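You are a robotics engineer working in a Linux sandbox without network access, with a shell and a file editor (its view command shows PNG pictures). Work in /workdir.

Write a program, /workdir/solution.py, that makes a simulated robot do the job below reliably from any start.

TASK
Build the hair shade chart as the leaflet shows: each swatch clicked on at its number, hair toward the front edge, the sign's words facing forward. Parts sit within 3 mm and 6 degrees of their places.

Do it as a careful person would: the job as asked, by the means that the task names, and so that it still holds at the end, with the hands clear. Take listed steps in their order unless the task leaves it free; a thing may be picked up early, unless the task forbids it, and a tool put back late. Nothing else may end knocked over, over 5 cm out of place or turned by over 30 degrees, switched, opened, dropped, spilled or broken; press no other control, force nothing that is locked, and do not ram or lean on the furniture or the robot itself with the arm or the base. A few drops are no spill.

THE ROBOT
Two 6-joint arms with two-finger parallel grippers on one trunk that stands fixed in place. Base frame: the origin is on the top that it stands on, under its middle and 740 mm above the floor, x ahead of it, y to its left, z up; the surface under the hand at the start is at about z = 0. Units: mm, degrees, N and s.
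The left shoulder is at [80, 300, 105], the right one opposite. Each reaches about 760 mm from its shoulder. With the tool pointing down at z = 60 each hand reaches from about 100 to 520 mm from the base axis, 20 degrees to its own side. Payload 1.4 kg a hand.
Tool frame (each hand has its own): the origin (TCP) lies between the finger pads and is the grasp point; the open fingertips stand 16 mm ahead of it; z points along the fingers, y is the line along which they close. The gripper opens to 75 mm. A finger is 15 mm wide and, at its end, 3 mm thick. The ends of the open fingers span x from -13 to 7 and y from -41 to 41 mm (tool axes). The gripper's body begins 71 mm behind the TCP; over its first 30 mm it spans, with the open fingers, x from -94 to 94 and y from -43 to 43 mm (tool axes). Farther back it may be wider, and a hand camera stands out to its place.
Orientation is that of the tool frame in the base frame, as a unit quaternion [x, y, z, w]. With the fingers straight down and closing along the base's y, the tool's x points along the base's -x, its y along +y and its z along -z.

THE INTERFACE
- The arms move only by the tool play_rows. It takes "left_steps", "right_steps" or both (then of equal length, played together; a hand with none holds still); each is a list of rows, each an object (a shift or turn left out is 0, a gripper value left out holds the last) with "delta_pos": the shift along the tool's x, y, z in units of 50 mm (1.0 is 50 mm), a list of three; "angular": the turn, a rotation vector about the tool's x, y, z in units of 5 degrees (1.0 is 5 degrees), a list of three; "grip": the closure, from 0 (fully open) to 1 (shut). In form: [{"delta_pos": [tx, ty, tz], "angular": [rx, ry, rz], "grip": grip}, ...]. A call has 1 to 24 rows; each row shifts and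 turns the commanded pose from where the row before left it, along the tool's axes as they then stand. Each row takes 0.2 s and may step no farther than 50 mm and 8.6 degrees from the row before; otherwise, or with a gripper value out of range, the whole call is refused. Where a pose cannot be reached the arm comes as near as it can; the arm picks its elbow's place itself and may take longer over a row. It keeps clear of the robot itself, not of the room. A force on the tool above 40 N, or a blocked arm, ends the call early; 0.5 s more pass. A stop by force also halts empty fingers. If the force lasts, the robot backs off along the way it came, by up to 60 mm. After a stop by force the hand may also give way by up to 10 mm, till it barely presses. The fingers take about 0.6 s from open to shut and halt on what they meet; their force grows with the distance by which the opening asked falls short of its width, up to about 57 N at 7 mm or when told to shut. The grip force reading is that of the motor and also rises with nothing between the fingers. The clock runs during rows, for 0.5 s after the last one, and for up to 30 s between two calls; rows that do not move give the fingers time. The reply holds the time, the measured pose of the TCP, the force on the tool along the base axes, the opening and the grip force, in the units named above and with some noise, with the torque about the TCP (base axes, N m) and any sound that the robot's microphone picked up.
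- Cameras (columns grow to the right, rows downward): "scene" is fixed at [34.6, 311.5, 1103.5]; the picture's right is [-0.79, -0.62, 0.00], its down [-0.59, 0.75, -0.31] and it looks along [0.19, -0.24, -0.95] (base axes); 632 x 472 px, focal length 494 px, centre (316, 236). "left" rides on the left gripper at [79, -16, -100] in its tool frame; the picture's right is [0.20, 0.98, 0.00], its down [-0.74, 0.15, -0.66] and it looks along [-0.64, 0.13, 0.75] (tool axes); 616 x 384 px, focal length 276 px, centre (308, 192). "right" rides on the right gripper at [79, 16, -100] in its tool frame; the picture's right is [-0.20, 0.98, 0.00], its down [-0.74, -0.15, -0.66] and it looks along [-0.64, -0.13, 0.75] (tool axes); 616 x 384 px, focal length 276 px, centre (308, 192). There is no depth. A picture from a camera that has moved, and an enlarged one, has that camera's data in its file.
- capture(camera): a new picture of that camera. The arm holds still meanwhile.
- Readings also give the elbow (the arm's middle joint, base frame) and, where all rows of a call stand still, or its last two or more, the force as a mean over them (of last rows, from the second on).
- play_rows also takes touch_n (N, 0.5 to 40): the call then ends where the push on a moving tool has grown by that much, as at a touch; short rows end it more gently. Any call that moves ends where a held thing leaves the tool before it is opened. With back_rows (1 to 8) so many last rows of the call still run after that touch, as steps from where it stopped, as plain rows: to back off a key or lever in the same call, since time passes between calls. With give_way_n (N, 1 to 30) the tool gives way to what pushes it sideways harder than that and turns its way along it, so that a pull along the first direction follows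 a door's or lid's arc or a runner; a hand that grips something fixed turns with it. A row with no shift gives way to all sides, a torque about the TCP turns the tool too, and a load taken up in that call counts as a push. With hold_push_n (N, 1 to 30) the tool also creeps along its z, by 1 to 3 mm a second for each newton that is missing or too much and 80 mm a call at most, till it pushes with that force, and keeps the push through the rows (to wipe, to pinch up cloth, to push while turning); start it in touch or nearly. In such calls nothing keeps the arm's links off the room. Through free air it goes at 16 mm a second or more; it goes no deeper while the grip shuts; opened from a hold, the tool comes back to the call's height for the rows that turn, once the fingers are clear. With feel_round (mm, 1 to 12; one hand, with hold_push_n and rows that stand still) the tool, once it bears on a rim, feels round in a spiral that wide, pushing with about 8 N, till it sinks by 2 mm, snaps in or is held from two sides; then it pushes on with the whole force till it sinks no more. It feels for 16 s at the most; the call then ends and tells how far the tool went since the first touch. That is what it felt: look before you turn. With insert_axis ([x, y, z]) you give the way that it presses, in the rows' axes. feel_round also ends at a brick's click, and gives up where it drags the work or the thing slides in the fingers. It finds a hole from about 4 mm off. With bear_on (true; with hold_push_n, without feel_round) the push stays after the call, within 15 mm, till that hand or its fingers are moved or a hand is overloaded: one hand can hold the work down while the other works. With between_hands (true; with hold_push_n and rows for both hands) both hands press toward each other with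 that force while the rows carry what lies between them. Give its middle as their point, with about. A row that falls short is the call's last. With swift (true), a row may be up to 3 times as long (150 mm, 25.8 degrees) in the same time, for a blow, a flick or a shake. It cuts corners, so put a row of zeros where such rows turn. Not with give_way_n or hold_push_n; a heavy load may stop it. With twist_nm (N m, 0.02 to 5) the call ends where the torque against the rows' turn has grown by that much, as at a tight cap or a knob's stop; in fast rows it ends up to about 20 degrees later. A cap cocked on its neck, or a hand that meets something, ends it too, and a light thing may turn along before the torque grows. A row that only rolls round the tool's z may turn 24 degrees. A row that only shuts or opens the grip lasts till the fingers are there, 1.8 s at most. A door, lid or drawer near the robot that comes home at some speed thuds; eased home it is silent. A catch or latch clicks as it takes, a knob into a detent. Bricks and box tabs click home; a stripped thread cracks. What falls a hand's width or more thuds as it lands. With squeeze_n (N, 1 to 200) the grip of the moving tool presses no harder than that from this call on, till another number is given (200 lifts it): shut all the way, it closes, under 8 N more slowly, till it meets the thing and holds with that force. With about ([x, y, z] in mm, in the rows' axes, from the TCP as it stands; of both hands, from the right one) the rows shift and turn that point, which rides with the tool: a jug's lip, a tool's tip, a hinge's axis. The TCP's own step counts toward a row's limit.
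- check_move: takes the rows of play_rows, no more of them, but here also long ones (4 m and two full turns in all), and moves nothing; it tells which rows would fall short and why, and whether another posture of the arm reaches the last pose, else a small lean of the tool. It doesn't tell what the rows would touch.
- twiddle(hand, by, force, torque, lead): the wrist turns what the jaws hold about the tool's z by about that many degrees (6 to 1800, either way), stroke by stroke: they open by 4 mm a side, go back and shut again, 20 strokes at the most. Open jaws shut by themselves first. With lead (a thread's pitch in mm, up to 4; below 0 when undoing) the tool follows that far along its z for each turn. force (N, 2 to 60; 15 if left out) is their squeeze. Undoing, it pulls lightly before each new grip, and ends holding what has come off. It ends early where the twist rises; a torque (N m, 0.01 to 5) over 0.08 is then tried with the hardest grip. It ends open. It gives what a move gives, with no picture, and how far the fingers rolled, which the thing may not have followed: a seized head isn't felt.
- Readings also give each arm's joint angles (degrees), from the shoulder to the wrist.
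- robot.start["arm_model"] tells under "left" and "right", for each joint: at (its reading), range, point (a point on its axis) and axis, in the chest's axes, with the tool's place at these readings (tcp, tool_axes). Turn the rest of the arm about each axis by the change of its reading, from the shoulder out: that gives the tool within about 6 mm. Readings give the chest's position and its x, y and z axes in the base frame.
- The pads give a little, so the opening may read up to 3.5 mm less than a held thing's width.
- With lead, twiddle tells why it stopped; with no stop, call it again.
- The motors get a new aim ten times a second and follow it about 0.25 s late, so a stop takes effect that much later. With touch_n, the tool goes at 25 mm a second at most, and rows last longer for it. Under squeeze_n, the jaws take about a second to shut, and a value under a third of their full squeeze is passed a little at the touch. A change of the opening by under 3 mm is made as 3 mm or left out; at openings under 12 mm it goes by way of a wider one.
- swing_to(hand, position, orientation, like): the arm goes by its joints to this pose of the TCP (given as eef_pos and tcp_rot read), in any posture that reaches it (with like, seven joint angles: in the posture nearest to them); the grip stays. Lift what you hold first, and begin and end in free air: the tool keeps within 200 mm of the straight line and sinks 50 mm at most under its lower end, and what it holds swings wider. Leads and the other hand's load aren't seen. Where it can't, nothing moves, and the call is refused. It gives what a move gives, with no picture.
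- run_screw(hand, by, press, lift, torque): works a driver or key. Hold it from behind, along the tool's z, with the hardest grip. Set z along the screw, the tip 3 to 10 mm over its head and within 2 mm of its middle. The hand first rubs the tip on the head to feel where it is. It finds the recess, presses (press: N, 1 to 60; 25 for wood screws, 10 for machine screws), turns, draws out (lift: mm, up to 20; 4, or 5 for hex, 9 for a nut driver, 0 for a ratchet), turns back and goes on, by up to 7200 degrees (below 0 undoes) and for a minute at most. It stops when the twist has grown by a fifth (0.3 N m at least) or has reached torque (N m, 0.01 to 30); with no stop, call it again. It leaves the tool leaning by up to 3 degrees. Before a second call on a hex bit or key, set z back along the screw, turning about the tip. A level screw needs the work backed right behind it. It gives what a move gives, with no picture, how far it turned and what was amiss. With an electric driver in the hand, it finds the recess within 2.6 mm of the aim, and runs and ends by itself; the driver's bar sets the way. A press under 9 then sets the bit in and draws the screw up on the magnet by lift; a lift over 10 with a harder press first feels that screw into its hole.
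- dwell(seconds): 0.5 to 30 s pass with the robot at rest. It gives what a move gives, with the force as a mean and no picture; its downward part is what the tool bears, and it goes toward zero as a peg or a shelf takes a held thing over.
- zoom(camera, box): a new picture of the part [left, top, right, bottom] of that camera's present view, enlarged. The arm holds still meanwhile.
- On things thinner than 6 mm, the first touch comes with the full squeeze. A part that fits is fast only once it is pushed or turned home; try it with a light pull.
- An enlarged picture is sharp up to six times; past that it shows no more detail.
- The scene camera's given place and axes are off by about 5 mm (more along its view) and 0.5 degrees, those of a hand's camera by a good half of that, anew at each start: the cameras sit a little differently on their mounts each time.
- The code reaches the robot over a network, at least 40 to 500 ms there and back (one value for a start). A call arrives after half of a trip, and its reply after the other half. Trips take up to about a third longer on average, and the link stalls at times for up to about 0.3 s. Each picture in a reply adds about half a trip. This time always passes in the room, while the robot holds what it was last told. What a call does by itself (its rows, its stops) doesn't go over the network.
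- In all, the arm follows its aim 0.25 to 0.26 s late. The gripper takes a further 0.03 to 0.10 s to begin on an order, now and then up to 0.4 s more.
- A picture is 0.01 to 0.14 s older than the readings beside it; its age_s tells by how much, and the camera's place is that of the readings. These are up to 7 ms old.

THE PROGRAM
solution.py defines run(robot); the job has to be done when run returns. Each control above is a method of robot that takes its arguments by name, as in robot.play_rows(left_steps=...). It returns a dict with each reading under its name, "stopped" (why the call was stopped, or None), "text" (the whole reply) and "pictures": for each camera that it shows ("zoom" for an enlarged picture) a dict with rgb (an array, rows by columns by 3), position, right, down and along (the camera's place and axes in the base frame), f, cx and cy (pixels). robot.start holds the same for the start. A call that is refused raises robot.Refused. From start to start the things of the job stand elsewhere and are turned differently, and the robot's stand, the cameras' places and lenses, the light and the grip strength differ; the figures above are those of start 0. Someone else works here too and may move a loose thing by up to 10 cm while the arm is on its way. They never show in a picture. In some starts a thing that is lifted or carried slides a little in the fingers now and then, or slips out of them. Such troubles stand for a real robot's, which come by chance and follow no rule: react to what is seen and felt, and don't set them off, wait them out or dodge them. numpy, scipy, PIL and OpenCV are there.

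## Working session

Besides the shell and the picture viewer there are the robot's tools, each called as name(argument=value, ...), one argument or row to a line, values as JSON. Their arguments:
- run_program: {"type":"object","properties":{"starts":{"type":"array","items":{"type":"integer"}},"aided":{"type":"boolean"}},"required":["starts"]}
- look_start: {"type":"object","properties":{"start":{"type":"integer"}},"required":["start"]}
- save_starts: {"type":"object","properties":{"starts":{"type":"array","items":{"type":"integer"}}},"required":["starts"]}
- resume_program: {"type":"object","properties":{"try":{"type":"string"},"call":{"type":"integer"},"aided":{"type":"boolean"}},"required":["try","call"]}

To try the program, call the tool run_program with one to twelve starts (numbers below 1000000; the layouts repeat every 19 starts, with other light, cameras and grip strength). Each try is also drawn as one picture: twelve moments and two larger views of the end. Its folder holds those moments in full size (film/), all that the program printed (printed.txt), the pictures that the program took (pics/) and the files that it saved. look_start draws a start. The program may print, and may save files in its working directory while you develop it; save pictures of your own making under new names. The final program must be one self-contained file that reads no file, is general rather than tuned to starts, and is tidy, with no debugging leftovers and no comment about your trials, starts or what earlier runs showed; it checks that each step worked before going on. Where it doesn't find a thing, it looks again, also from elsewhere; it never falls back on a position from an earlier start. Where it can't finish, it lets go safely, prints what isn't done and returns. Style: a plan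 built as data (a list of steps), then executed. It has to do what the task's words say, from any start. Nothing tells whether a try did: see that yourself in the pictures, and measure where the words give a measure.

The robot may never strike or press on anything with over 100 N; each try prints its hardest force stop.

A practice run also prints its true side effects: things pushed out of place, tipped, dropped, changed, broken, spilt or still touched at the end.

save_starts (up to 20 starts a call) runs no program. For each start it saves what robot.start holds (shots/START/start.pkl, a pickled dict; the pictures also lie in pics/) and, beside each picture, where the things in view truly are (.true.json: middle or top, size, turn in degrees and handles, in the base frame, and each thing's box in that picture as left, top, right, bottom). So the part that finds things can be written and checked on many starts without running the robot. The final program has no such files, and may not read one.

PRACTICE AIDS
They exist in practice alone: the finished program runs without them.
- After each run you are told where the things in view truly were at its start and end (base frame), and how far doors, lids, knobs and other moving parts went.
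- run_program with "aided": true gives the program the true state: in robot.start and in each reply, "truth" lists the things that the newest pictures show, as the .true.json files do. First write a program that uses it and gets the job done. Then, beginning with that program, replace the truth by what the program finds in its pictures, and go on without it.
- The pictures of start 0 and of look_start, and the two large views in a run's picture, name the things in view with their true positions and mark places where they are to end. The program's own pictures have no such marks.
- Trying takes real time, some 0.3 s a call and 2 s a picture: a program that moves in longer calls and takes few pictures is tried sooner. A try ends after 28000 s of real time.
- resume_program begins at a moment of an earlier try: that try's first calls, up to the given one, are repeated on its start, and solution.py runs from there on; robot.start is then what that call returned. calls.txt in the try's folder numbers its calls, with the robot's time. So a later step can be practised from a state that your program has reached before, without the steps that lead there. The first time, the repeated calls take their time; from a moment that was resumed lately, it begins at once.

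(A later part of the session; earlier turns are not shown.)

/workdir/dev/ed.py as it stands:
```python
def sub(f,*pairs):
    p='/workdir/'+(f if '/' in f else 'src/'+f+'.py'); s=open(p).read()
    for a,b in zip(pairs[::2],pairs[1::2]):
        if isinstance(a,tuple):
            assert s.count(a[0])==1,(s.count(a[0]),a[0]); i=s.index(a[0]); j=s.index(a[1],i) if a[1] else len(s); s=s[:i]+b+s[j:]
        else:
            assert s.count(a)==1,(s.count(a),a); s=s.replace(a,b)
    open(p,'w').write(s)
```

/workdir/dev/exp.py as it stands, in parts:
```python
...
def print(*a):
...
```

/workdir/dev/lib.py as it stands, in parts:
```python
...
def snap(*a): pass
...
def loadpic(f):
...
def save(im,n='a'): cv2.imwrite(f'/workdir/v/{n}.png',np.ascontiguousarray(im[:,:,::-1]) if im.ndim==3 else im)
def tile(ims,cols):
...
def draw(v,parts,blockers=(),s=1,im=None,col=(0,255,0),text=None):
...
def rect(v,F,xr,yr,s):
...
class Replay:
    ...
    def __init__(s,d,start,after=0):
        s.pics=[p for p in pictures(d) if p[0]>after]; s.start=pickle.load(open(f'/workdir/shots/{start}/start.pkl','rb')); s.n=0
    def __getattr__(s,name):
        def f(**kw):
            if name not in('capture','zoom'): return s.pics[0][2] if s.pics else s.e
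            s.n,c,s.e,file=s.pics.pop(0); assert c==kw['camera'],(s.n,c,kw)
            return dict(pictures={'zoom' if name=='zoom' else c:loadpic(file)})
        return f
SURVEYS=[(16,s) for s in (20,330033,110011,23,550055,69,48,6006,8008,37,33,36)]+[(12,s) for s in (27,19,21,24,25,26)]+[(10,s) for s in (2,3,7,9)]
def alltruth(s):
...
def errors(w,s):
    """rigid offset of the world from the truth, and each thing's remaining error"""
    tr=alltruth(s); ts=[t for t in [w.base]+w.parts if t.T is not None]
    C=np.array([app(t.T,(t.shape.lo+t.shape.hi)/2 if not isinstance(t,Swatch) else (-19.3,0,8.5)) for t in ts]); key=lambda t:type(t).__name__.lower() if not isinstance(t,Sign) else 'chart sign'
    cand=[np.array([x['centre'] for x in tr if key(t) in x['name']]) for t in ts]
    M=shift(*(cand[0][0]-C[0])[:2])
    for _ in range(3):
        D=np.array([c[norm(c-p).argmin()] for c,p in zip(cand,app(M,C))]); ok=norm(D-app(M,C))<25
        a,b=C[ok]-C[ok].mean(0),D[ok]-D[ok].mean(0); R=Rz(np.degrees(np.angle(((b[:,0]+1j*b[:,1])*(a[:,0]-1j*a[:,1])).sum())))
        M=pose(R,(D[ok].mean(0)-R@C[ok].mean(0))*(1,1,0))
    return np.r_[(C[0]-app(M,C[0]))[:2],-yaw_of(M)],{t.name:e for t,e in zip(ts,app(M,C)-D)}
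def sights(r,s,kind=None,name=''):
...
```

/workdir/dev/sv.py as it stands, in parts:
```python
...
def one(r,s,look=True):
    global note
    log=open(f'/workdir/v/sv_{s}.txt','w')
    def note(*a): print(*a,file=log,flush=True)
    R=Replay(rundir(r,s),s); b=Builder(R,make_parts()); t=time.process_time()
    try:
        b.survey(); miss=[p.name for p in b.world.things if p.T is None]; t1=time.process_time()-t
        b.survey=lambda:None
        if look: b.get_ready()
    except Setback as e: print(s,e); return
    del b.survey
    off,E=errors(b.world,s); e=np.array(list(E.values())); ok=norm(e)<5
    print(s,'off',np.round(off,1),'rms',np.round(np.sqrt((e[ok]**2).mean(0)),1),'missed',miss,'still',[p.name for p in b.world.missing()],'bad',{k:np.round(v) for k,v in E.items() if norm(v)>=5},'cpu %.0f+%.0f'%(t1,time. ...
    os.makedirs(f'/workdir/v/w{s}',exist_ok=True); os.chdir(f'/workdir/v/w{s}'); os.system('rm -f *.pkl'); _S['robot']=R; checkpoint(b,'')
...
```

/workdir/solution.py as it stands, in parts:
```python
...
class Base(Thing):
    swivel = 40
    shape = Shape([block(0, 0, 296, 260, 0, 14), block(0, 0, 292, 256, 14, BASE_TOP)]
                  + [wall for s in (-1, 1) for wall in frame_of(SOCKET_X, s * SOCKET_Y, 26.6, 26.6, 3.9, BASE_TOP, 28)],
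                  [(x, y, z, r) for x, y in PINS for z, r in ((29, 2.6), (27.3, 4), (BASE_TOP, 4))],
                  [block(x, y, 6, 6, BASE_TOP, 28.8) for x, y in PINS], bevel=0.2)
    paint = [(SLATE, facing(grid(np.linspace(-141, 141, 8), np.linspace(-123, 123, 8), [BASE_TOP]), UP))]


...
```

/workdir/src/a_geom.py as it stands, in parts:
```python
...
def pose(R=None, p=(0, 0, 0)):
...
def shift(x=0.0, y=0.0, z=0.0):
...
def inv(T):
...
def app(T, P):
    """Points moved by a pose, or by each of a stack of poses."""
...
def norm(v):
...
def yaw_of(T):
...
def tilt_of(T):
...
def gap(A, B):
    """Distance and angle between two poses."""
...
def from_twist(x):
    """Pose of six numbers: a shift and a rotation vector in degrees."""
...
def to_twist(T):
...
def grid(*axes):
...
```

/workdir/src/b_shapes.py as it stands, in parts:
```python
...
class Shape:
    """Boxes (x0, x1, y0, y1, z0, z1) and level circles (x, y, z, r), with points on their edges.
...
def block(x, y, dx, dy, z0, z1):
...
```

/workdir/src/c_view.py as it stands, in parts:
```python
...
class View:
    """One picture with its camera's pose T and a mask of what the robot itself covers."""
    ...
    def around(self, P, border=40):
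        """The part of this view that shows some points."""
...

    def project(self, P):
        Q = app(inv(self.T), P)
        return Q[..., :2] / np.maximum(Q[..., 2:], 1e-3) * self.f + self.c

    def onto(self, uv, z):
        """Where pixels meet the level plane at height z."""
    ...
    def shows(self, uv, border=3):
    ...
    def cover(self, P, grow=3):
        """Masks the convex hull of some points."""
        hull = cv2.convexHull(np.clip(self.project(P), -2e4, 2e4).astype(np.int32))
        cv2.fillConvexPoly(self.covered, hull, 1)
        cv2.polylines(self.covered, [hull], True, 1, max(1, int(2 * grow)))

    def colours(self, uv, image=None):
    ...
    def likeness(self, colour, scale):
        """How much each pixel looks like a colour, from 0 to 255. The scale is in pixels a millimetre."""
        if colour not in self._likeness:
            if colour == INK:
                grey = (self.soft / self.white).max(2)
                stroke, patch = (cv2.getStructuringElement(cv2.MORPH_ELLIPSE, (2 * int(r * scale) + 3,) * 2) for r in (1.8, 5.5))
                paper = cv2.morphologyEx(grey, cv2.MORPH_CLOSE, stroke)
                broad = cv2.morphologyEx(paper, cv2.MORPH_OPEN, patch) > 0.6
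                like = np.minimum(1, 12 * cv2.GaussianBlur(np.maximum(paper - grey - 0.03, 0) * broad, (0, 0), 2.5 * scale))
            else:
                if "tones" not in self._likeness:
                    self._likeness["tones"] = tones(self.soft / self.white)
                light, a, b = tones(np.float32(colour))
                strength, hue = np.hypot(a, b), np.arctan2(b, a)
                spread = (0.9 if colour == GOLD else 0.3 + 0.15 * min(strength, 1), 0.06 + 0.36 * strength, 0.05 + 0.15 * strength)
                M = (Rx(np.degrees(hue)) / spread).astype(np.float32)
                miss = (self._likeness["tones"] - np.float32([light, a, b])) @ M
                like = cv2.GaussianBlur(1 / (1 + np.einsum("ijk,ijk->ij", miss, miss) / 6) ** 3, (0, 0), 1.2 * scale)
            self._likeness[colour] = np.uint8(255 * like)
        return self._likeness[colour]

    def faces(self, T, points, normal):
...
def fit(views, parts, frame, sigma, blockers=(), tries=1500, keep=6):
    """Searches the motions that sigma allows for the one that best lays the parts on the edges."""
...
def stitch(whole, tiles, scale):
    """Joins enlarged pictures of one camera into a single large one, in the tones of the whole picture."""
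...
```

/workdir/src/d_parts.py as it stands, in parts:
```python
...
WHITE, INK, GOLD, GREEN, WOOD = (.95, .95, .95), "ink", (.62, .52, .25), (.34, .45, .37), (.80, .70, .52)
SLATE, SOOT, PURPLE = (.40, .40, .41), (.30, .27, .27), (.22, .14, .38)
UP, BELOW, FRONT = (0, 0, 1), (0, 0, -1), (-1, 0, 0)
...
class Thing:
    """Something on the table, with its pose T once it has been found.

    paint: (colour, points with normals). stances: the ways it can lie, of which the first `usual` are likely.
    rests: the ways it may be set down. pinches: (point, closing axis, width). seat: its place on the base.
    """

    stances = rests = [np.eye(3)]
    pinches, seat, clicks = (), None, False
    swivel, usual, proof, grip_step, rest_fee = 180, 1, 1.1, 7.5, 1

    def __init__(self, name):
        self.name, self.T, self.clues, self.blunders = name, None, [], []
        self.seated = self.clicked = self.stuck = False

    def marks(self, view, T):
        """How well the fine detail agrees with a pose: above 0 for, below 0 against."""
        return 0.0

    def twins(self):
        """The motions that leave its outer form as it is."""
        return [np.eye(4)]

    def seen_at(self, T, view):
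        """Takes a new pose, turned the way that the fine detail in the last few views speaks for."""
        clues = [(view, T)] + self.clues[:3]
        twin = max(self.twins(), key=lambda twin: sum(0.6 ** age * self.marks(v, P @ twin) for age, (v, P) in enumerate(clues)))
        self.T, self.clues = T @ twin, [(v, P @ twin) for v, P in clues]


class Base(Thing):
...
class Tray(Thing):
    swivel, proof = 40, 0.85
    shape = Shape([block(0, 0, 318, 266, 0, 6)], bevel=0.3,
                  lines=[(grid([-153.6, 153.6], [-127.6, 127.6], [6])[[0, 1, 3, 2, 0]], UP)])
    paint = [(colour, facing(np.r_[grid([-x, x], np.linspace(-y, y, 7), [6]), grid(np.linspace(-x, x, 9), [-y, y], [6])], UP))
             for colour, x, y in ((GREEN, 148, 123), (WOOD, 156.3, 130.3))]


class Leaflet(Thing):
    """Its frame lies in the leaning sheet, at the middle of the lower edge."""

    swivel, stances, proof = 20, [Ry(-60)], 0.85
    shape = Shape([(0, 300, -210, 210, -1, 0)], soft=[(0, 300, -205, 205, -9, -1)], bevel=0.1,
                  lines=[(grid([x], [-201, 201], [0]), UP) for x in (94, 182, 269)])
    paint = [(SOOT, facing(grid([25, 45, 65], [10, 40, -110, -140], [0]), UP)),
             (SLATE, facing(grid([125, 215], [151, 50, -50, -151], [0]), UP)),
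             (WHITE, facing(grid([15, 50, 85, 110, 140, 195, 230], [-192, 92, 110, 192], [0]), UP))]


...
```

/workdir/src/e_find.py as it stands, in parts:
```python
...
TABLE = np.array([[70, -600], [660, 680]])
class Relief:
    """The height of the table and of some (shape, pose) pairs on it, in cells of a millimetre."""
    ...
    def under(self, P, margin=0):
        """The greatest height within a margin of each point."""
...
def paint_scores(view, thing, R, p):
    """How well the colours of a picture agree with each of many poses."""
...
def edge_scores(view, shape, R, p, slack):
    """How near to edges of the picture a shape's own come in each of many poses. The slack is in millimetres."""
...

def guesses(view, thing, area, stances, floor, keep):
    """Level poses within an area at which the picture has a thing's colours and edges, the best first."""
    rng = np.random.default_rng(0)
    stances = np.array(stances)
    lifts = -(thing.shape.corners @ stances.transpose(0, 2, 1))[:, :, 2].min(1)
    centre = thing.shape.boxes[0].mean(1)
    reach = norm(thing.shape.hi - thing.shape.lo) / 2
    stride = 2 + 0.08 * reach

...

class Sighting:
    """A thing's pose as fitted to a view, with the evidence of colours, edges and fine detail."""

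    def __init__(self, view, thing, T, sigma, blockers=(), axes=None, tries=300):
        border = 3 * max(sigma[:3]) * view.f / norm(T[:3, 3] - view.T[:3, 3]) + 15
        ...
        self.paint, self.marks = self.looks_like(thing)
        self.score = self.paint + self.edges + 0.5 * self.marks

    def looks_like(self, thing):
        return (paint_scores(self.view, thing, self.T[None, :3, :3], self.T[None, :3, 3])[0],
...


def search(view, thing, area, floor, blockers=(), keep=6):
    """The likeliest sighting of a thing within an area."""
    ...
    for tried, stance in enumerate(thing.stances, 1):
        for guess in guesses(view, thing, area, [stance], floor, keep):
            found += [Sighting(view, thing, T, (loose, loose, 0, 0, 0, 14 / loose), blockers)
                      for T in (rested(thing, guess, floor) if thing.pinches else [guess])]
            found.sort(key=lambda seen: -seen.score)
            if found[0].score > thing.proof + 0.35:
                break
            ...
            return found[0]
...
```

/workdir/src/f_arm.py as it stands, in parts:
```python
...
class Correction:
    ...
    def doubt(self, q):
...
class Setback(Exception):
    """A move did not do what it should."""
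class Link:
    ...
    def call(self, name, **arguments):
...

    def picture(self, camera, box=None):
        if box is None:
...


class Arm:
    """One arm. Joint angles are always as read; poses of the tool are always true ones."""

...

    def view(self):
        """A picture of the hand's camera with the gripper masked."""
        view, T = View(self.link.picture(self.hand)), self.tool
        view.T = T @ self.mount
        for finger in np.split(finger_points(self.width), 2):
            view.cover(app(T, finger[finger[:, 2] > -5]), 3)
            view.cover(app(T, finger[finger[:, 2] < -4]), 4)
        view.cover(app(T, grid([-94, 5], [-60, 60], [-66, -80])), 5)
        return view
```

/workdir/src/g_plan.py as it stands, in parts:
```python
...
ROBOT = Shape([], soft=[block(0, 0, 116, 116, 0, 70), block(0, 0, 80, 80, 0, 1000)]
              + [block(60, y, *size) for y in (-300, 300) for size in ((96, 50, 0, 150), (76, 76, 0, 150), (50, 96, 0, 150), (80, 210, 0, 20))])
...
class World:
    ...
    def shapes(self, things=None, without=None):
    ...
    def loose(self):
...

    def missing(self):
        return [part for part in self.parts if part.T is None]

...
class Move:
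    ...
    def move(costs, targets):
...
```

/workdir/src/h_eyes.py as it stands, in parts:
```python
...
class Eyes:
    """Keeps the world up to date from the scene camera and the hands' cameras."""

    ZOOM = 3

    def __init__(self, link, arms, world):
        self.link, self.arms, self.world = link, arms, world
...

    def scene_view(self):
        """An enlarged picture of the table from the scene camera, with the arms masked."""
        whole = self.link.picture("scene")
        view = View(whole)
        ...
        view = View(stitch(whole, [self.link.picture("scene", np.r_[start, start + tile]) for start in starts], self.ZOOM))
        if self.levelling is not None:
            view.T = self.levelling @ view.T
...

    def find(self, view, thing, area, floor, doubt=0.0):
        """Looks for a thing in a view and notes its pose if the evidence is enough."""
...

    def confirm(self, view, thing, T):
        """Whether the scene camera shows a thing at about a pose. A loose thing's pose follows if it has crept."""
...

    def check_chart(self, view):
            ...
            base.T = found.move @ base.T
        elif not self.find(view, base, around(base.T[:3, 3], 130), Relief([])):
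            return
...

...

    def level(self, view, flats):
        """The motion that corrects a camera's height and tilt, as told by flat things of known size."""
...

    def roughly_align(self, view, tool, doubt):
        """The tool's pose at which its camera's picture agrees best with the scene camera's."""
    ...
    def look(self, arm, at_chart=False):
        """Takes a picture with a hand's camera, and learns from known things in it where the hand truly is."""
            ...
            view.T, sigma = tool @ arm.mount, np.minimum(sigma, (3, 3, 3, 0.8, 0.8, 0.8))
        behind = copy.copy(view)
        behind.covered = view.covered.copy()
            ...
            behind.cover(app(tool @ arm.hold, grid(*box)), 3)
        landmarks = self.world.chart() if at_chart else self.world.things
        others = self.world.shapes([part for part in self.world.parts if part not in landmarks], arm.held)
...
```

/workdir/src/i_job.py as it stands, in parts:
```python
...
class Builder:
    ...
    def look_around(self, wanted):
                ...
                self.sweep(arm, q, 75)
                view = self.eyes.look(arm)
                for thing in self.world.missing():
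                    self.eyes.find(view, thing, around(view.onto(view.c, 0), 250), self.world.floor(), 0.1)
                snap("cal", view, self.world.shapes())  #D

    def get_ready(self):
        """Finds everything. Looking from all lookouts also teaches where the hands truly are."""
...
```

View /workdir/v/a.png

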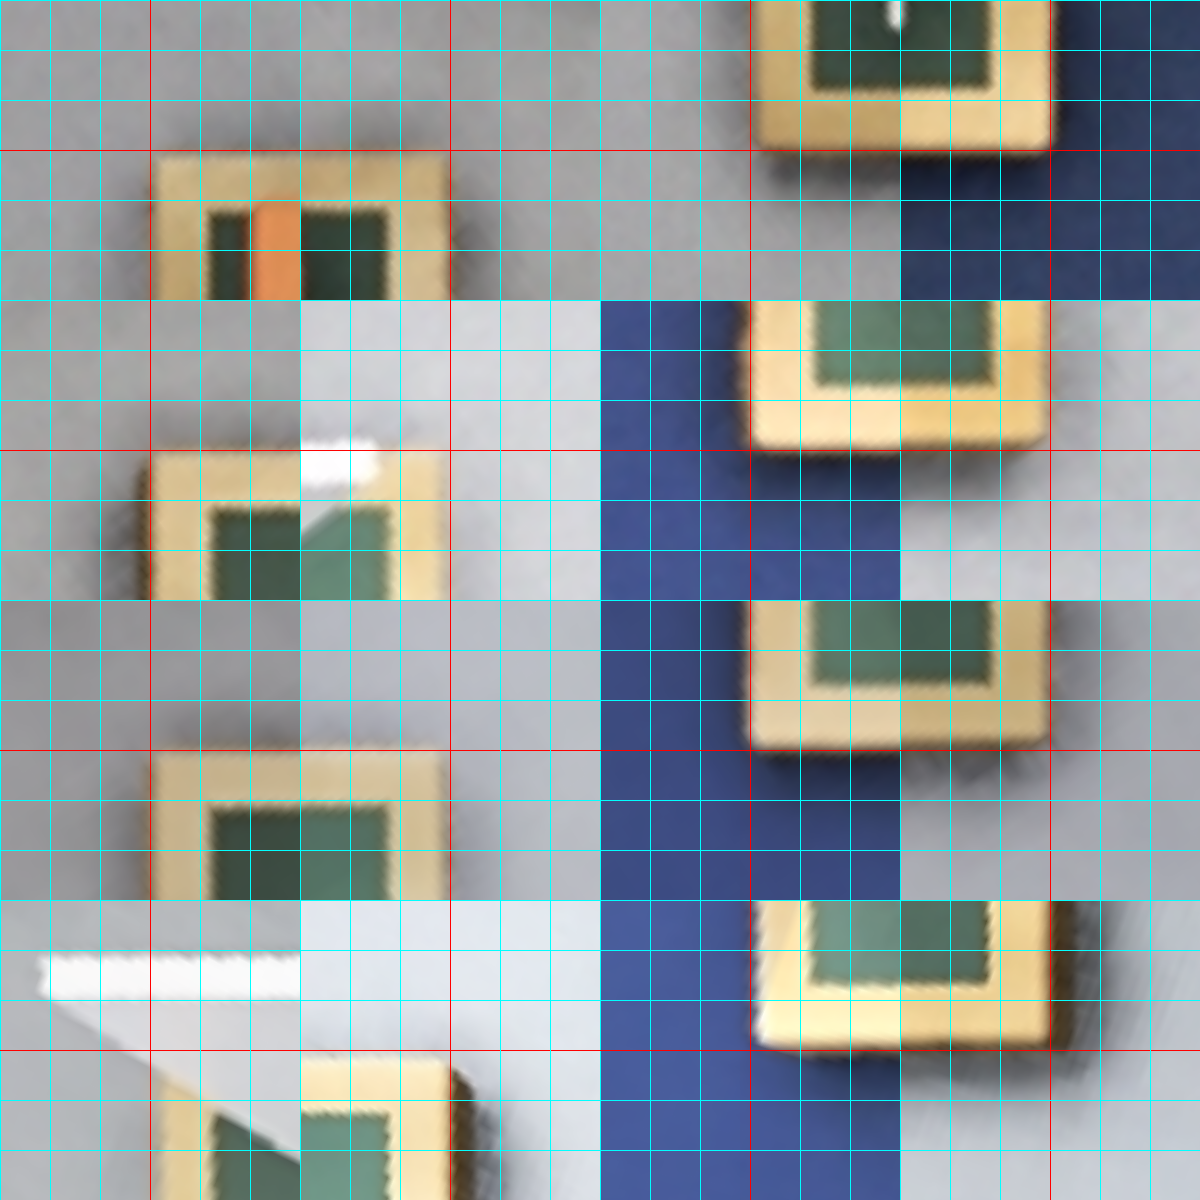

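```bash
cd /workdir/dev; python - <<'E'
exec(open('ed.py').read())
sub('d_parts',"block(0, 0, 318, 266, 0, 6)], bevel=0.3,\n                  lines=[(grid([-153.6, 153.6], [-127.6, 127.6], [6])","block(0, 0, 320, 270, 0, 6)], lines=[(grid([-154, 154], [-129, 129], [6])",
"((GREEN, 148, 123), (WOOD, 156.3, 130.3))","((GREEN, 148, 123), (WOOD, 157, 132))","swivel, proof = 40, 0.85","swivel, proof = 40, 0.7")
E
cat > a.py <<'E'
exec(open('lib.py').read())
def note(*a): pass
def load(s):
    d=pickle.load(open(f'/workdir/v/lv{s}.pkl','rb')); v=View.__new__(View); v.__dict__=d['v']; v.soft=cv2.GaussianBlur(v.rgb.astype(np.float32),(0,0),.7); v.T=inv(d['M'])@v.T; return v
ims=[]
for s in (21,6006,69,110011,25):
    v=load(s); L=Leaflet('l'); T=search(v,L,around(np.array([550,60]),200),Relief([])).T
    f=fit([v],[(L.shape,T)],T,(5,5,5,1,1,1)); T2=f.move@T; print(s,T[:3,3],T2[:3,3],tilt_of(T2),f.score)
    if s in(21,69):
        im=rect(v,T2,(-10,310),(-220,220),2.1)
        for x in (0,94,182,269,300): cv2.line(im,(0,int((310-x)*2.1)),(40,int((310-x)*2.1)),(255,0,0),1); cv2.line(im,(880,int((310-x)*2.1)),(940,int((310-x)*2.1)),(255,0,0),1)
        for y in (-210,210): cv2.line(im,(int((220-y)*2.1),0),(int((220-y)*2.1),40),(255,0,0),1);cv2.line(im,(int((220-y)*2.1),640),(int((220-y)*2.1),700),(255,0,0),1)
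        ims.append(im)
        w=v.around(grid([-60,130],[-420,60],[0,150]),10); S=Shape([tuple(b.ravel()) for b in ROBOT.boxes]); ims.append(draw(w,[(S,np.eye(4))],s=670/w.size[1]))
save(tile(ims,2))
E
python a.py
```

```text
21 [534.05  51.26   4.5 ] [532.65  51.22   7.39] 60.17045214968535 0.760126281130424
6006 [533.99  51.02   4.5 ] [532.57  51.14   7.21] 60.067393573756966 0.7489069568799305
69 [527.28  45.23   4.5 ] [528.23  46.97   3.34] 59.952727091986276 0.7501844084282493
110011 [522.41  63.42   4.5 ] [526.27  61.1    5.06] 59.817645962596075 0.7661641507206987
25 [524.57  15.71   4.5 ] [523.57  15.85   5.9 ] 59.9298830456229 0.8343347301367209
```

View /workdir/v/a.png

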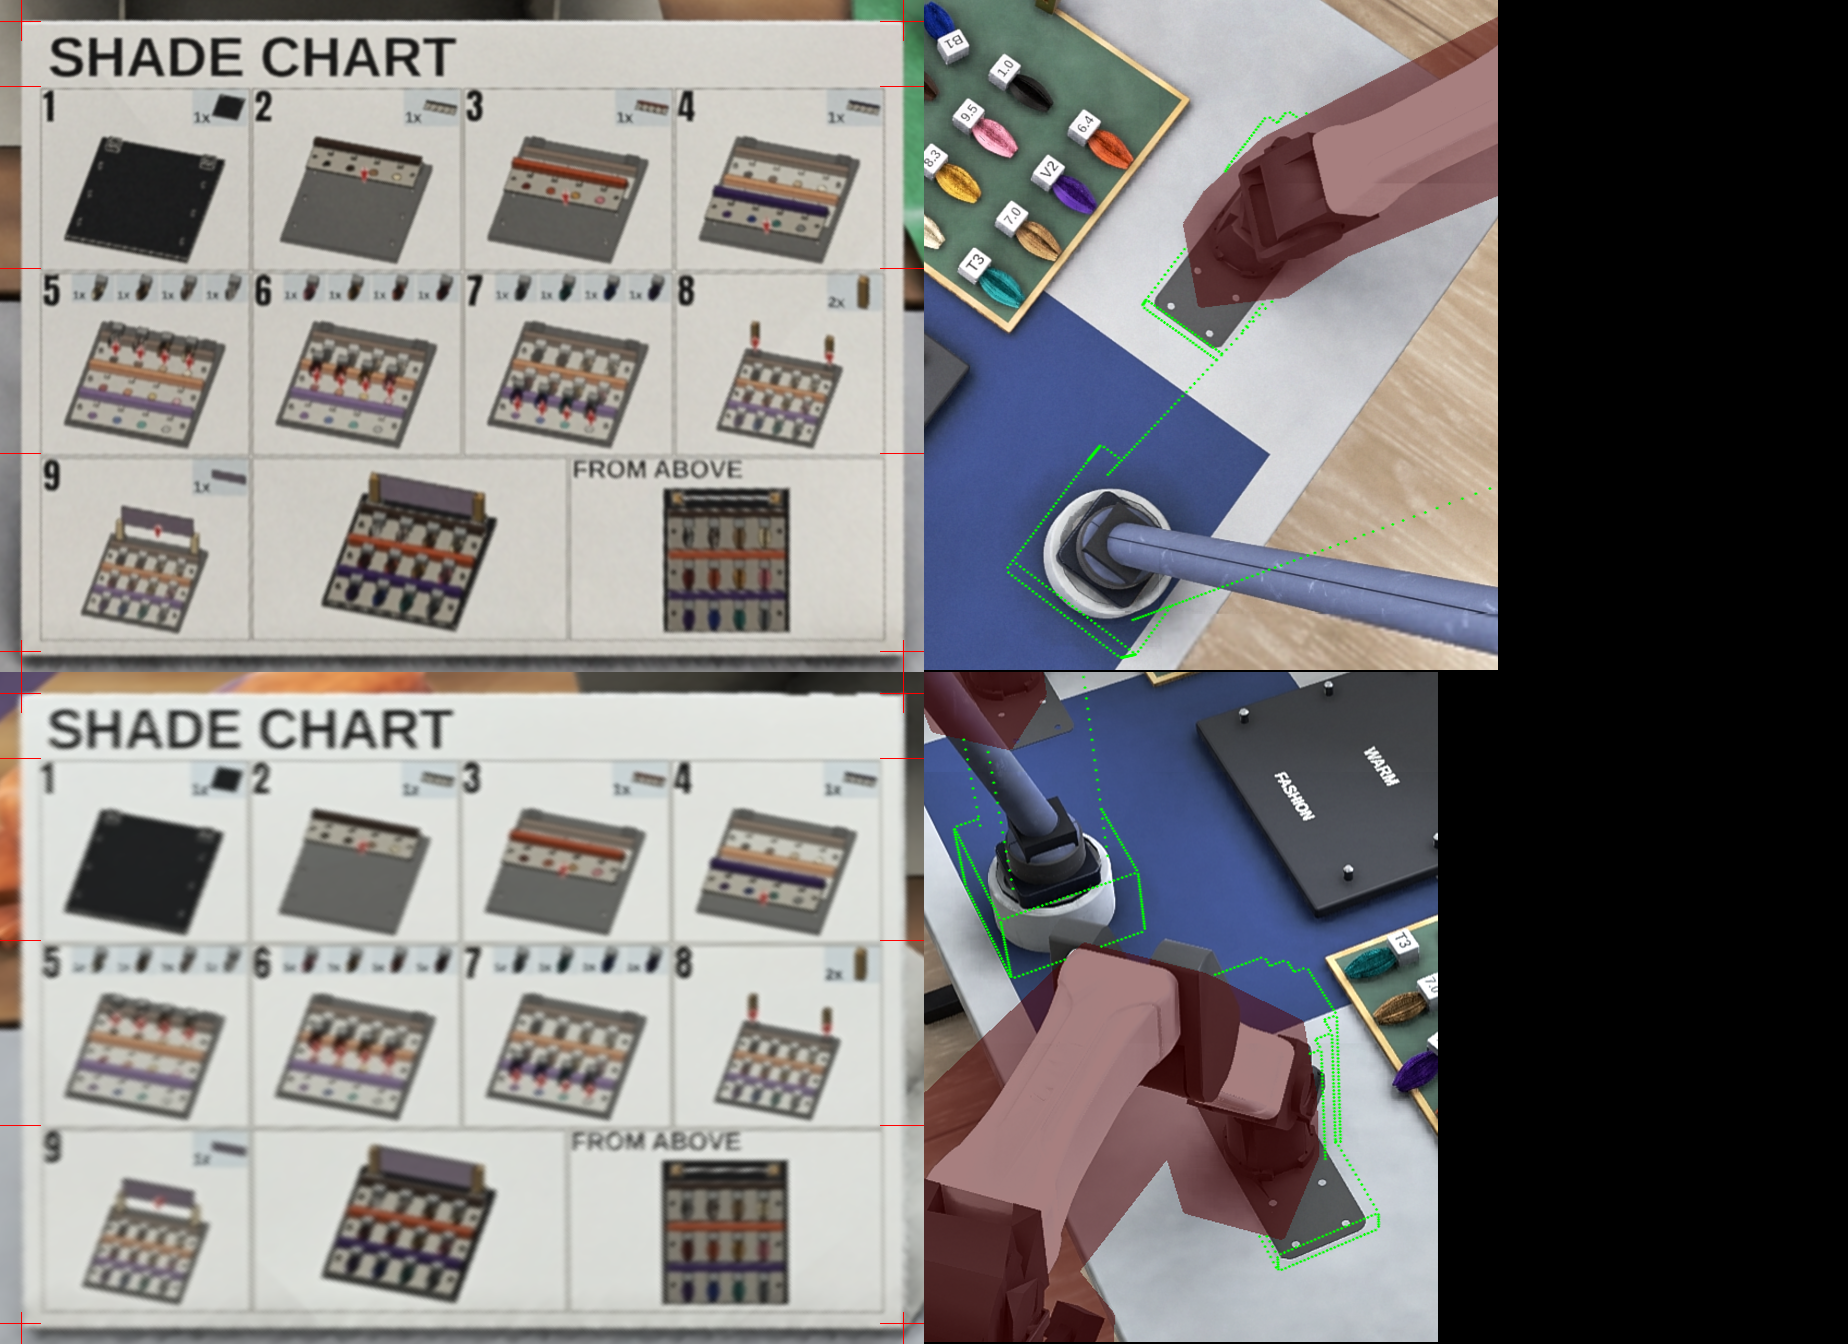

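```bash
cd /workdir/dev; python - <<'E'
exec(open('ed.py').read())
sub('d_parts',"Shape([(0, 300, -210, 210, -1, 0)], soft=[(0, 300, -205, 205, -9, -1)]","Shape([(0, 302.4, -210, 210, -1, 0)], soft=[(0, 300, -205, 205, -6, -1)]","for x in (94, 182, 269)]","for x in (7.7, 95.3, 183, 270.6)]")
sub('dev/lib.py',"+[(10,s) for s in (2,3,7,9)]","+[(10,2)]")
E
cat > a.py <<'E'
exec(open('lib.py').read())
def note(*a): pass
for r,s in SURVEYS:
    if s==330033: continue
    d=pickle.load(open(f'/workdir/v/lv{s}.pkl','rb')); v=View.__new__(View); v.__dict__=d['v']; v.soft=cv2.GaussianBlur(v.rgb.astype(np.float32),(0,0),.7); M=d['M']
    eye=shift(*v.T[:3,3]); tw=to_twist(inv(eye)@M@eye); X=list(zip([Base.shape,Tray.shape,Tray.shape],d['found']))
    fits=[fit([v],[x],eye,(200,200,40,4,4,6),tries=0) for x in X]
    lev=Eyes.level(None,v,X); res=lev@M
    v.T=inv(M)@v.T; L=Leaflet('l'); T=search(v,L,around(np.array([550,60]),200),Relief([])).T; f=fit([v],[(L.shape,T)],T,(5,5,5,1,1,1))
    print(s,*[np.round(g.twist[3:5]-tw[3:5],1) for g in fits],'dz',np.round([app(inv(M)@g.move,x[1][:3,3])[2] for g,x in zip(fits,X)],1),'res',to_twist(res)[3:5],np.round(app(res,X[0][1][:3,3])[2],1),'was',tw[3:5],'leaf %.1f'%(f.move@T)[2,3])
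E
python a.py | tr -s ' '
```

```text
20 [-0.2 0.1] [0.4 0. ] [0.9 0.1] dz [ 2.2 -0.2 -9.8] res [-0.53 -0.1 ] 2.5 was [0. 0.1] leaf 6.1
110011 [-0.2 -0. ] [-0. -0.1] [-0.4 0.3] dz [-1.1 -1. -7.6] res [ 0.02 -0.16] 1.0 was [-0.07 0.03] leaf 4.8
23 [-0.1 0.1] [0.2 0.1] [0.1 0. ] dz [ 2.4 -3.2 -2.3] res [-0.06 -0.08] 0.8 was [-0.47 0.02] leaf -6.2
550055 [-0.1 0.2] [-0.4 -0. ] [-0.8 -0.5] dz [ 2.7 -2.7 8.3] res [0.52 0.07] -3.7 was [-0.06 0.21] leaf 0.8
69 [ 0. -0.1] [ 0.2 -0.1] [0.2 0.1] dz [ 3.7 -2.2 -4.7] res [-0.16 0.01] 1.6 was [-0.22 -0.25] leaf -2.9
48 [ 0.2 -0.5] [ 0.6 -0.3] [0.1 0.2] dz [-5. -3.2 -3.1] res [-0.14 0.1 ] 3.2 was [-0.23 0.05] leaf 4.5
6006 [-0.3 -0.3] [ 0. -0.1] [-0.1 -0.1] dz [-0.9 -1.5 -2. ] res [-0.01 0.1 ] 1.1 was [-0. -0.09] leaf -12.0
8008 [-0.1 0.1] [-0.5 -0.4] [ 0.7 -0.5] dz [ -1.3 0.8 -23.4] res [-1.03 0.52] 9.0 was [-0.02 0.04] leaf 7.0
37 [-0.1 -0.3] [ 0. -0.1] [-0.1 0. ] dz [-1.8 -2.7 -1.8] res [0.07 0.11] 1.9 was [ 0.28 -0.12] leaf 4.0
33 [ 0. -0.1] [ 0.1 -0.1] [ 1. -0.5] dz [-2.2 -3. 5.2] res [0.17 0.43] 1.7 was [-0.03 0.49] leaf 5.0
36 [ 0.1 -0.5] [ 0.1 -0. ] [-0.1 0. ] dz [-1.4 -1.8 -1.5] res [0.02 0.11] 1.4 was [-0.17 -0.1 ] leaf -12.2
27 [-0.1 -0.1] [-0.4 -0.2] [-0.8 -0.6] dz [ 4.5 10.2 7.7] res [-0.03 0.23] -1.2 was [-0.06 0.14] leaf 4.6
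19 [-0.2 -0.1] [0.1 0.1] [ 0.9 -0.2] dz [-1.3 -2.6 7.7] res [0.2 0.39] 1.5 was [0.2 0.07] leaf -9.7
21 [ 0.1 -0.1] [ 0.1 -0.2] [ 0.1 -0.3] dz [-0.6 -1.8 -1.4] res [0. 0.21] 1.4 was [-0.16 0.09] leaf -12.3
24 [-0.1 -0.5] [ 0.1 -0.2] [-0.8 0. ] dz [-2.8 -2.7 -8. ] res [-0.02 0.03] 2.4 was [ 0.17 -0.07] leaf 4.9
25 [-0.1 0.2] [0.4 0.1] [ 1.1 -0.2] dz [-2.2 -1.9 8.7] res [0.13 0.24] 1.0 was [0.13 0.32] leaf 3.5
26 [-0. -0.2] [0.2 0.6] [-1.3 0.7] dz [ -3.6 -3.3 -13.4] res [ 0.1 -0.24] 3.1 was [-0.3 -0.81] leaf 3.9
2 [-0. -0.] [-0.1 -0. ] [-0. -0.] dz [ 4.4 3. -0.8] res [-0.02 0.05] -0.7 was [ 0.01 -0.21] leaf -2.5
```

```bash
cd /workdir/dev; python - <<'E'
exec(open('ed.py').read())
sub('c_view','''1.2 * scale)
            self._likeness[colour] = np.uint8''','''1.2 * scale)
                if colour not in (WHITE, SLATE, GREEN):
                    like *= np.minimum(1, 1.15 - cv2.blur(like, (int(70 * scale) + 1,) * 2))
            self._likeness[colour] = np.uint8''',
'''from 0 to 255. The scale is in pixels a millimetre."""''','''from 0 to 255. The scale is in pixels a millimetre.

        The colour of a small thing counts for less where it fills a wide area.
        """''',
'''    def project(self, P):''','''    def without(self, parts, grow=0):
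        """This view with some (shape, pose) pairs masked."""
        rest = copy.copy(self)
        rest.covered = self.covered.copy()
        for shape, T in parts:
            for box in shape.boxes:
                rest.cover(app(T, grid(*box)), grow)
        return rest

    def project(self, P):''',
'''        hull = cv2.convexHull(np.clip(self.project(P), -2e4, 2e4).astype(np.int32))
        cv2.fillConvexPoly(self.covered, hull, 1)
        cv2.polylines(self.covered, [hull], True, 1, max(1, int(2 * grow)))''','''        if app(inv(self.T), P)[:, 2].max() > 0:
            hull = cv2.convexHull(np.clip(self.project(P), -2e4, 2e4).astype(np.int32))
            cv2.fillConvexPoly(self.covered, hull, 1)
            cv2.polylines(self.covered, [hull], True, 1, max(1, int(2 * grow)))''',
"np.maximum(Q[..., 2:], 1e-3) * self.f","np.maximum(Q[..., 2:], 5) * self.f")
sub('e_find',('def guesses(','class Sighting'),'''def guesses(view, thing, area, stance, floor, keep):
    """Level poses within an area at which the picture has a thing's colours and edges, the best first."""
    rng = np.random.default_rng(0)
    lift, centre = -(thing.shape.corners @ stance[2]).min(), thing.shape.boxes[0].mean(1)
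    reach = norm(thing.shape.hi - thing.shape.lo) / 2
    stride = 2 + 0.08 * reach

    def poses(X):
        R = Rotation.from_rotvec(np.outer(X[:, 2], UP), degrees=True).as_matrix() @ stance
        return R, np.c_[X[:, :2] - (R @ centre)[:, :2], lift + floor.under(X)]

    def best_apart(X, scores, count):
        kept = []
        for _ in range(count):
            kept.append(X[scores.argmax()])
            dx, dy, turn = (X - kept[-1]).T
            away = np.hypot(dx, dy)
            scores = scores - 0.015 * (away < reach) - 3 * ((away < 1.5 * stride) & (np.cos(np.radians(turn)) > 0.94))
        return np.array(kept)

    def proposals(colour, points, count):
        chance = (view.colours(spots, view.likeness(colour, scale)) / 255) ** 4 * view.shows(spots) + 1e-15
        uv = spots[rng.choice(len(spots), count, p=chance / chance.sum())]
        X = np.c_[view.onto(uv, 15)[:, :2], rng.uniform(-1, 1, count) * thing.swivel]
        R, p = poses(X)
        point = (R @ points[rng.integers(len(points), size=count), :3, None])[:, :, 0] + p
        X[:, :2] = np.clip(X[:, :2] + (view.onto(uv, point[:, 2:]) - point)[:, :2], *area)
        return X

    spots = view.project(np.c_[rng.uniform(*area, (100000, 2)), np.full(100000, 15)])
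    scale = view.f / norm(np.r_[area.mean(0), 0] - view.T[:3, 3])
    X = np.vstack([proposals(colour, points, 8000 // len(thing.paint[:2])) for colour, points in thing.paint[:2]])
    scores = paint_scores(view, thing, *poses(X))
    for spread, parents in ((1, 16), (0.6, 12), (0.4, 6), (0.25, 3), (0.12, 2)):
        X = best_apart(X, scores, parents * keep)
        noise = rng.normal(size=(len(X), 40, 3)) * (stride, stride, np.degrees(stride / reach))
        X = np.vstack([X, (X[:, None] + spread * noise).reshape(-1, 3)])
        R, p = poses(X)
        scores = paint_scores(view, thing, R, p) + edge_scores(view, thing.shape, R, p, 0.6 * spread * stride)
    return [pose(R, p) for R, p in zip(*poses(best_apart(X, scores, keep)))]


''',
'''        self.score = self.paint + self.edges + 0.5 * self.marks
''','''        self.score = self.paint + self.edges + 0.5 * self.marks
        self.evidence = self.score - thing.proof - 0.15 * sum(gap(T, self.T)[0] < 25 for T in thing.mirages)
''',
("            found.sort(",None),'''            found.sort(key=lambda seen: -seen.evidence)
            if found[0].evidence > 0.35:
                break
        if tried >= thing.usual and found[0].evidence > 0.25:
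            return found[0]
    leaning = [Sighting(view, thing, seen.T, (3, 3, 2, *[24 / loose] * 3), blockers, tries=1500) for seen in found[:3] if thing.pinches]
    return max(found[:1] + leaning, key=lambda seen: seen.evidence - 0.1 * (seen in leaning))
''',"guesses(view, thing, area, [stance], floor, keep)","guesses(view, thing, area, stance, floor, keep)")
sub('d_parts','''        self.name, self.T, self.clues, self.blunders = name, None, [], []
        self.seated = self.clicked = self.stuck = False
''','''        self.name, self.blunders, self.mirages = name, [], []
        self.clicked = self.stuck = False
        self.lose()

    def lose(self):
        self.T, self.evidence, self.clues, self.seated = None, -0.3, [], False
''',('''    def seen_at(self''','''        twin = max'''),'''    def seen_at(self, sighting):
        """Takes a new pose, turned the way that the fine detail in the last few views speaks for."""
        T, self.evidence = sighting.T, sighting.evidence
        clues = [(sighting.view, T)] + self.clues[:3]
''',"swivel, proof = 40, 0.8","swivel = 40","swivel, proof = 40, 0.7","swivel, proof = 40, 0.95",
'''    rests: the ways it may''','''    proof: the score of a sighting that leaves no doubt. evidence: how far its last sighting went beyond that.
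    mirages: where it seemed to be but was not. blunders: the moves with it that went wrong.
    rests: the ways it may''')
sub('f_arm',('''    def picture(self, camera''','''class Arm'''),'''    def view(self, camera, zoom=1):
        """A camera's view, put together from enlarged pictures wherever it shows the table."""
        whole = self.call("capture", camera=camera)["pictures"][camera]
        view = View(whole)
        if zoom == 1:
            return view
        tile, uv = view.size / zoom, np.clip(view.project(grid(*np.linspace(*TABLE, 20).T, [0, 80])), 1, view.size - 1)
        cells = np.unique((uv - uv.min(0)) // (tile - 3), axis=0)
        boxes = [np.r_[start, start + tile].tolist() for start in np.minimum(uv.min(0) + cells * (tile - 3), view.size - tile)]
        return View(stitch(whole, [self.call("zoom", camera=camera, box=box)["pictures"]["zoom"] for box in boxes], zoom))


''',"    def view(self):","    def view(self, zoom=1):","view, T = View(self.link.picture(self.hand)), self.tool","view, T = self.link.view(self.hand, zoom), self.tool",
"> -5]), 3)","> -5]), 3 * zoom)","< -4]), 4)","< -4]), 4 * zoom)","-80])), 5)","-80])), 5 * zoom)")
sub('g_plan','''    def missing(self):
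        return [part for part in self.parts if part.T is None]''','''    def doubtful(self):
        return [part for part in self.loose() if part.evidence < 0]''')
sub('h_eyes',"    ZOOM = 3\n\n","",
('''        whole = self.link.picture("scene")''','''        if self.levelling is not None'''),'''        view = self.link.view("scene", zoom=3)
''',
('''    def find(self''','''    def confirm'''),'''    def find(self, view, thing, area):
        """Looks for something that stands on the bare table, and tells whether it is seen."""
        seen = search(view, thing, area, Relief([]), self.world.shapes(self.world.parts))
        note("  find", thing.name, seen.T[:3, 3], round(yaw_of(seen.T)), round(tilt_of(seen.T)), np.array([seen.paint, seen.edges, seen.marks]))  #D
        if seen.evidence > -0.3:
            thing.T = seen.T
        return seen.evidence > -0.3

    def hunt(self, view, parts, area):
        """Looks for better sightings of some parts. The best are taken first, and masked for the rest of the search."""
        world, floor, sightings = self.world, self.world.floor(), dict.fromkeys(parts)
        known = [part for part in world.parts if part not in parts and part.evidence >= 0]
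        view = view.without(world.shapes([world.leaflet] + [part for part in known if not isinstance(part, Strip)]))
        while sightings:
            sightings = {part: seen or search(view, part, area, floor, world.shapes(known)) for part, seen in sightings.items()}
            part = max(sightings, key=lambda part: sightings[part].evidence)
            seen = sightings.pop(part)
            note("  hunt", part.name, seen.T[:3, 3], round(yaw_of(seen.T)), round(tilt_of(seen.T)), np.array([seen.paint, seen.edges, seen.marks, seen.evidence]))  #D
            if seen.evidence > part.evidence:
                part.clues = []
                part.seen_at(seen)
            if seen.evidence >= 0 and not isinstance(part, Strip):
                view = view.without(world.shapes([part]))
                sightings = {other: rival if gap(rival.T, seen.T)[0] > 75 or rival.evidence > 0.3 and gap(rival.T, seen.T)[0] > 20
                             and not isinstance(part, Post) else None for other, rival in sightings.items()}

''',
"around(base.T[:3, 3], 130), Relief([]))","around(base.T[:3, 3], 130))",
('''    def level(self''','''    def roughly_align'''),'''    def level(self, view):
        """Finds the base, and corrects the scene camera's height and tilt by its known size."""
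        base, eye = self.world.base, shift(*view.T[:3, 3])
        if not self.find(view, base, TABLE):
            raise Setback("the base is not to be seen")
        error = fit([view], [(base.shape, base.T)], eye, (40, 40, 4, 0.12, 0.12, 2), tries=0).twist * (0, 0, 1, 1, 1, 0)
        note("  level", error)  #D
        self.levelling = eye @ inv(eye @ from_twist(error))
        view.T = self.levelling @ view.T
        self.find(view, base, around(base.T[:3, 3], 130))

    def survey(self):
        """Finds everything from the scene camera."""
        world, self.scene = self.world, None
        view = self.scene_view()
        (self.level if self.levelling is None else self.check_chart)(view)
        for thing, place in zip([*world.trays, world.leaflet], ((0, 330, 0), (0, -330, 0), (280, 0, 0))):
            if thing.T is None or not self.confirm(view, thing, thing.T):
                self.find(view, thing, around(app(world.base.T, place), 240))
        for part in world.loose():
            if part.T is not None and not self.confirm(view, part, part.T):
                part.evidence = min(part.evidence, -0.05)
        self.hunt(view, world.doubtful(), TABLE)
        self.scene = view.around(grid(*TABLE.T, [0]))
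        snap("survey", self.scene, world.shapes())  #D

''',
"        world, self.scene = self.world, None\n        view = self.scene_view()","        world, view = self.world, self.scene_view()",
('''        behind = copy.copy(view)''','''        landmarks ='''),'''        behind = view.without([(arm.held.shape, tool @ arm.hold)] if arm.held else [], 3)
''',
('''                sightings = {other: rival if''','''    def confirm'''),'''                for other, rival in sightings.items():
                    if not view.shows(view.project(app(rival.T, other.shape.boxes.mean(2)))).all():
                        sightings[other] = None if gap(rival.T, seen.T)[0] < 100 else rival

''')
sub('i_job',('''                view = self.eyes.look(arm)
                for thing''','''    def get_ready'''),'''                view = self.eyes.look(arm)
                snap("cal", view, self.world.shapes())  #D
                if view.placed and self.world.doubtful():
                    self.eyes.hunt(arm.view(zoom=1.875), self.world.doubtful(), around(view.onto(view.c, 0), 250))

''')
sub('dev/lib.py',"            s.n,c,s.e,file=s.pics.pop(0);","""            if name=='zoom' and not (s.pics and 'zoom' in s.pics[0][3]): return dict(pictures={'zoom':loadpic(s.file)})
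            s.n,c,s.e,file=s.pics.pop(0); s.file=file;""",
"    return np.r_[(C[0]","    w.M=M; return np.r_[(C[0]")
sub('dev/sv.py',"miss=[p.name for p in b.world.things if p.T is None]","miss=[(p.name,round(float(p.evidence),2)) for p in b.world.things if p.T is None or p in b.world.doubtful()]",
"b.world.missing()","b.world.doubtful()","if norm(v)>=5}","if norm(v)>=5 and not (k[-2:] in('B1','T3','S1','.0') and norm(v)>30 and {p.name:p for p in b.world.things}[k].evidence>.3)},'trays',*[np.round(app(b.world.M,t.T[:3,3])[:2],1) for t in b.world.trays if t.T is not None]")
E
python sv.py h0 look > /tmp/o0 2>&1 & timeout 570 python sv.py h1 look > /tmp/o1 2>&1; cat /tmp/o0 /tmp/o1 | tr -s ' ' | sed 's/array//g;s/swatch //g'
```

```text
Traceback (most recent call last):
 File "/workdir/dev/sv.py", line 19, in <module>
 for r,s in (SURVEYS[int(a[1])::2] if a[0]=='h' else [x for x in SURVEYS if str(x[1]) in a.split(',')]): one(r,s,len(sys.argv)>2)
 ~~~^^^^^^^^^^^^^^^^^^^^^
 File "/workdir/dev/sv.py", line 11, in one
 if look: b.get_ready()
 ~~~~~~~~~~~^^
 File "/workdir/src/i_job.py", line 65, in get_ready
 self.look_around(lambda: True)
 ~~~~~~~~~~~~~~~~^^^^^^^^^^^^^^
 File "/workdir/src/i_job.py", line 61, in look_around
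 self.eyes.hunt(arm.view(zoom=1.875), self.world.doubtful(), around(view.onto(view.c, 0), 250))
 ~~~~~~~~^^^^^^^^^^^^
 File "/workdir/src/f_arm.py", line 296, in view
 view, T = self.link.view(self.hand, zoom), self.tool
 ~~~~~~~~~~~~~~^^^^^^^^^^^^^^^^^
 File "/workdir/src/f_arm.py", line 160, in view
 whole = self.call("capture", camera=camera)["pictures"][camera]
 ~~~~~~~~~^^^^^^^^^^^^^^^^^^^^^^^^^^
 File "/workdir/src/f_arm.py", line 146, in call
 reply = getattr(self.robot, name)(**arguments)
 File "<string>", line 79, in f
AssertionError: (26, 'left', {'camera': 'right'})
Traceback (most recent call last):
 File "/workdir/dev/sv.py", line 19, in <module>
 for r,s in (SURVEYS[int(a[1])::2] if a[0]=='h' else [x for x in SURVEYS if str(x[1]) in a.split(',')]): one(r,s,len(sys.argv)>2)
 ~~~^^^^^^^^^^^^^^^^^^^^^
 File "/workdir/dev/sv.py", line 11, in one
 if look: b.get_ready()
 ~~~~~~~~~~~^^
 File "/workdir/src/i_job.py", line 65, in get_ready
 self.look_around(lambda: True)
 ~~~~~~~~~~~~~~~~^^^^^^^^^^^^^^
 File "/workdir/src/i_job.py", line 61, in look_around
 self.eyes.hunt(arm.view(zoom=1.875), self.world.doubtful(), around(view.onto(view.c, 0), 250))
 ~~~~~~~~^^^^^^^^^^^^
 File "/workdir/src/f_arm.py", line 296, in view
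 view, T = self.link.view(self.hand, zoom), self.tool
 ~~~~~~~~~~~~~~^^^^^^^^^^^^^^^^^
 File "/workdir/src/f_arm.py", line 160, in view
 whole = self.call("capture", camera=camera)["pictures"][camera]
 ~~~~~~~~~^^^^^^^^^^^^^^^^^^^^^^^^^^
 File "/workdir/src/f_arm.py", line 146, in call
 reply = getattr(self.robot, name)(**arguments)
 File "<string>", line 79, in f
AssertionError: (26, 'left', {'camera': 'right'})
```

```bash
cd /workdir/dev; python - <<'E'
exec(open('ed.py').read())
sub('dev/lib.py',"            if name not in('capture','zoom'): return s.pics[0][2] if s.pics else s.e","""            if name not in('capture','zoom'): s.moved=True; return s.pics[0][2] if s.pics else s.e
            if name=='capture' and not s.moved: return dict(pictures={kw['camera']:loadpic(s.file)})
            s.moved=False""","'rb')); s.n=0","'rb')); s.n=0; s.moved=True")
E
(python sv.py h0 look > /tmp/o0 2>&1 & python sv.py h1 look > /tmp/o1 2>&1; wait); cat /tmp/o0 /tmp/o1 | tr -s ' ' | sed 's/array//g;s/swatch //g'
```

```text
Still running in the background as job /tmp/bash_jobs.1000/bfe9778124f2 (pid 17541).
```

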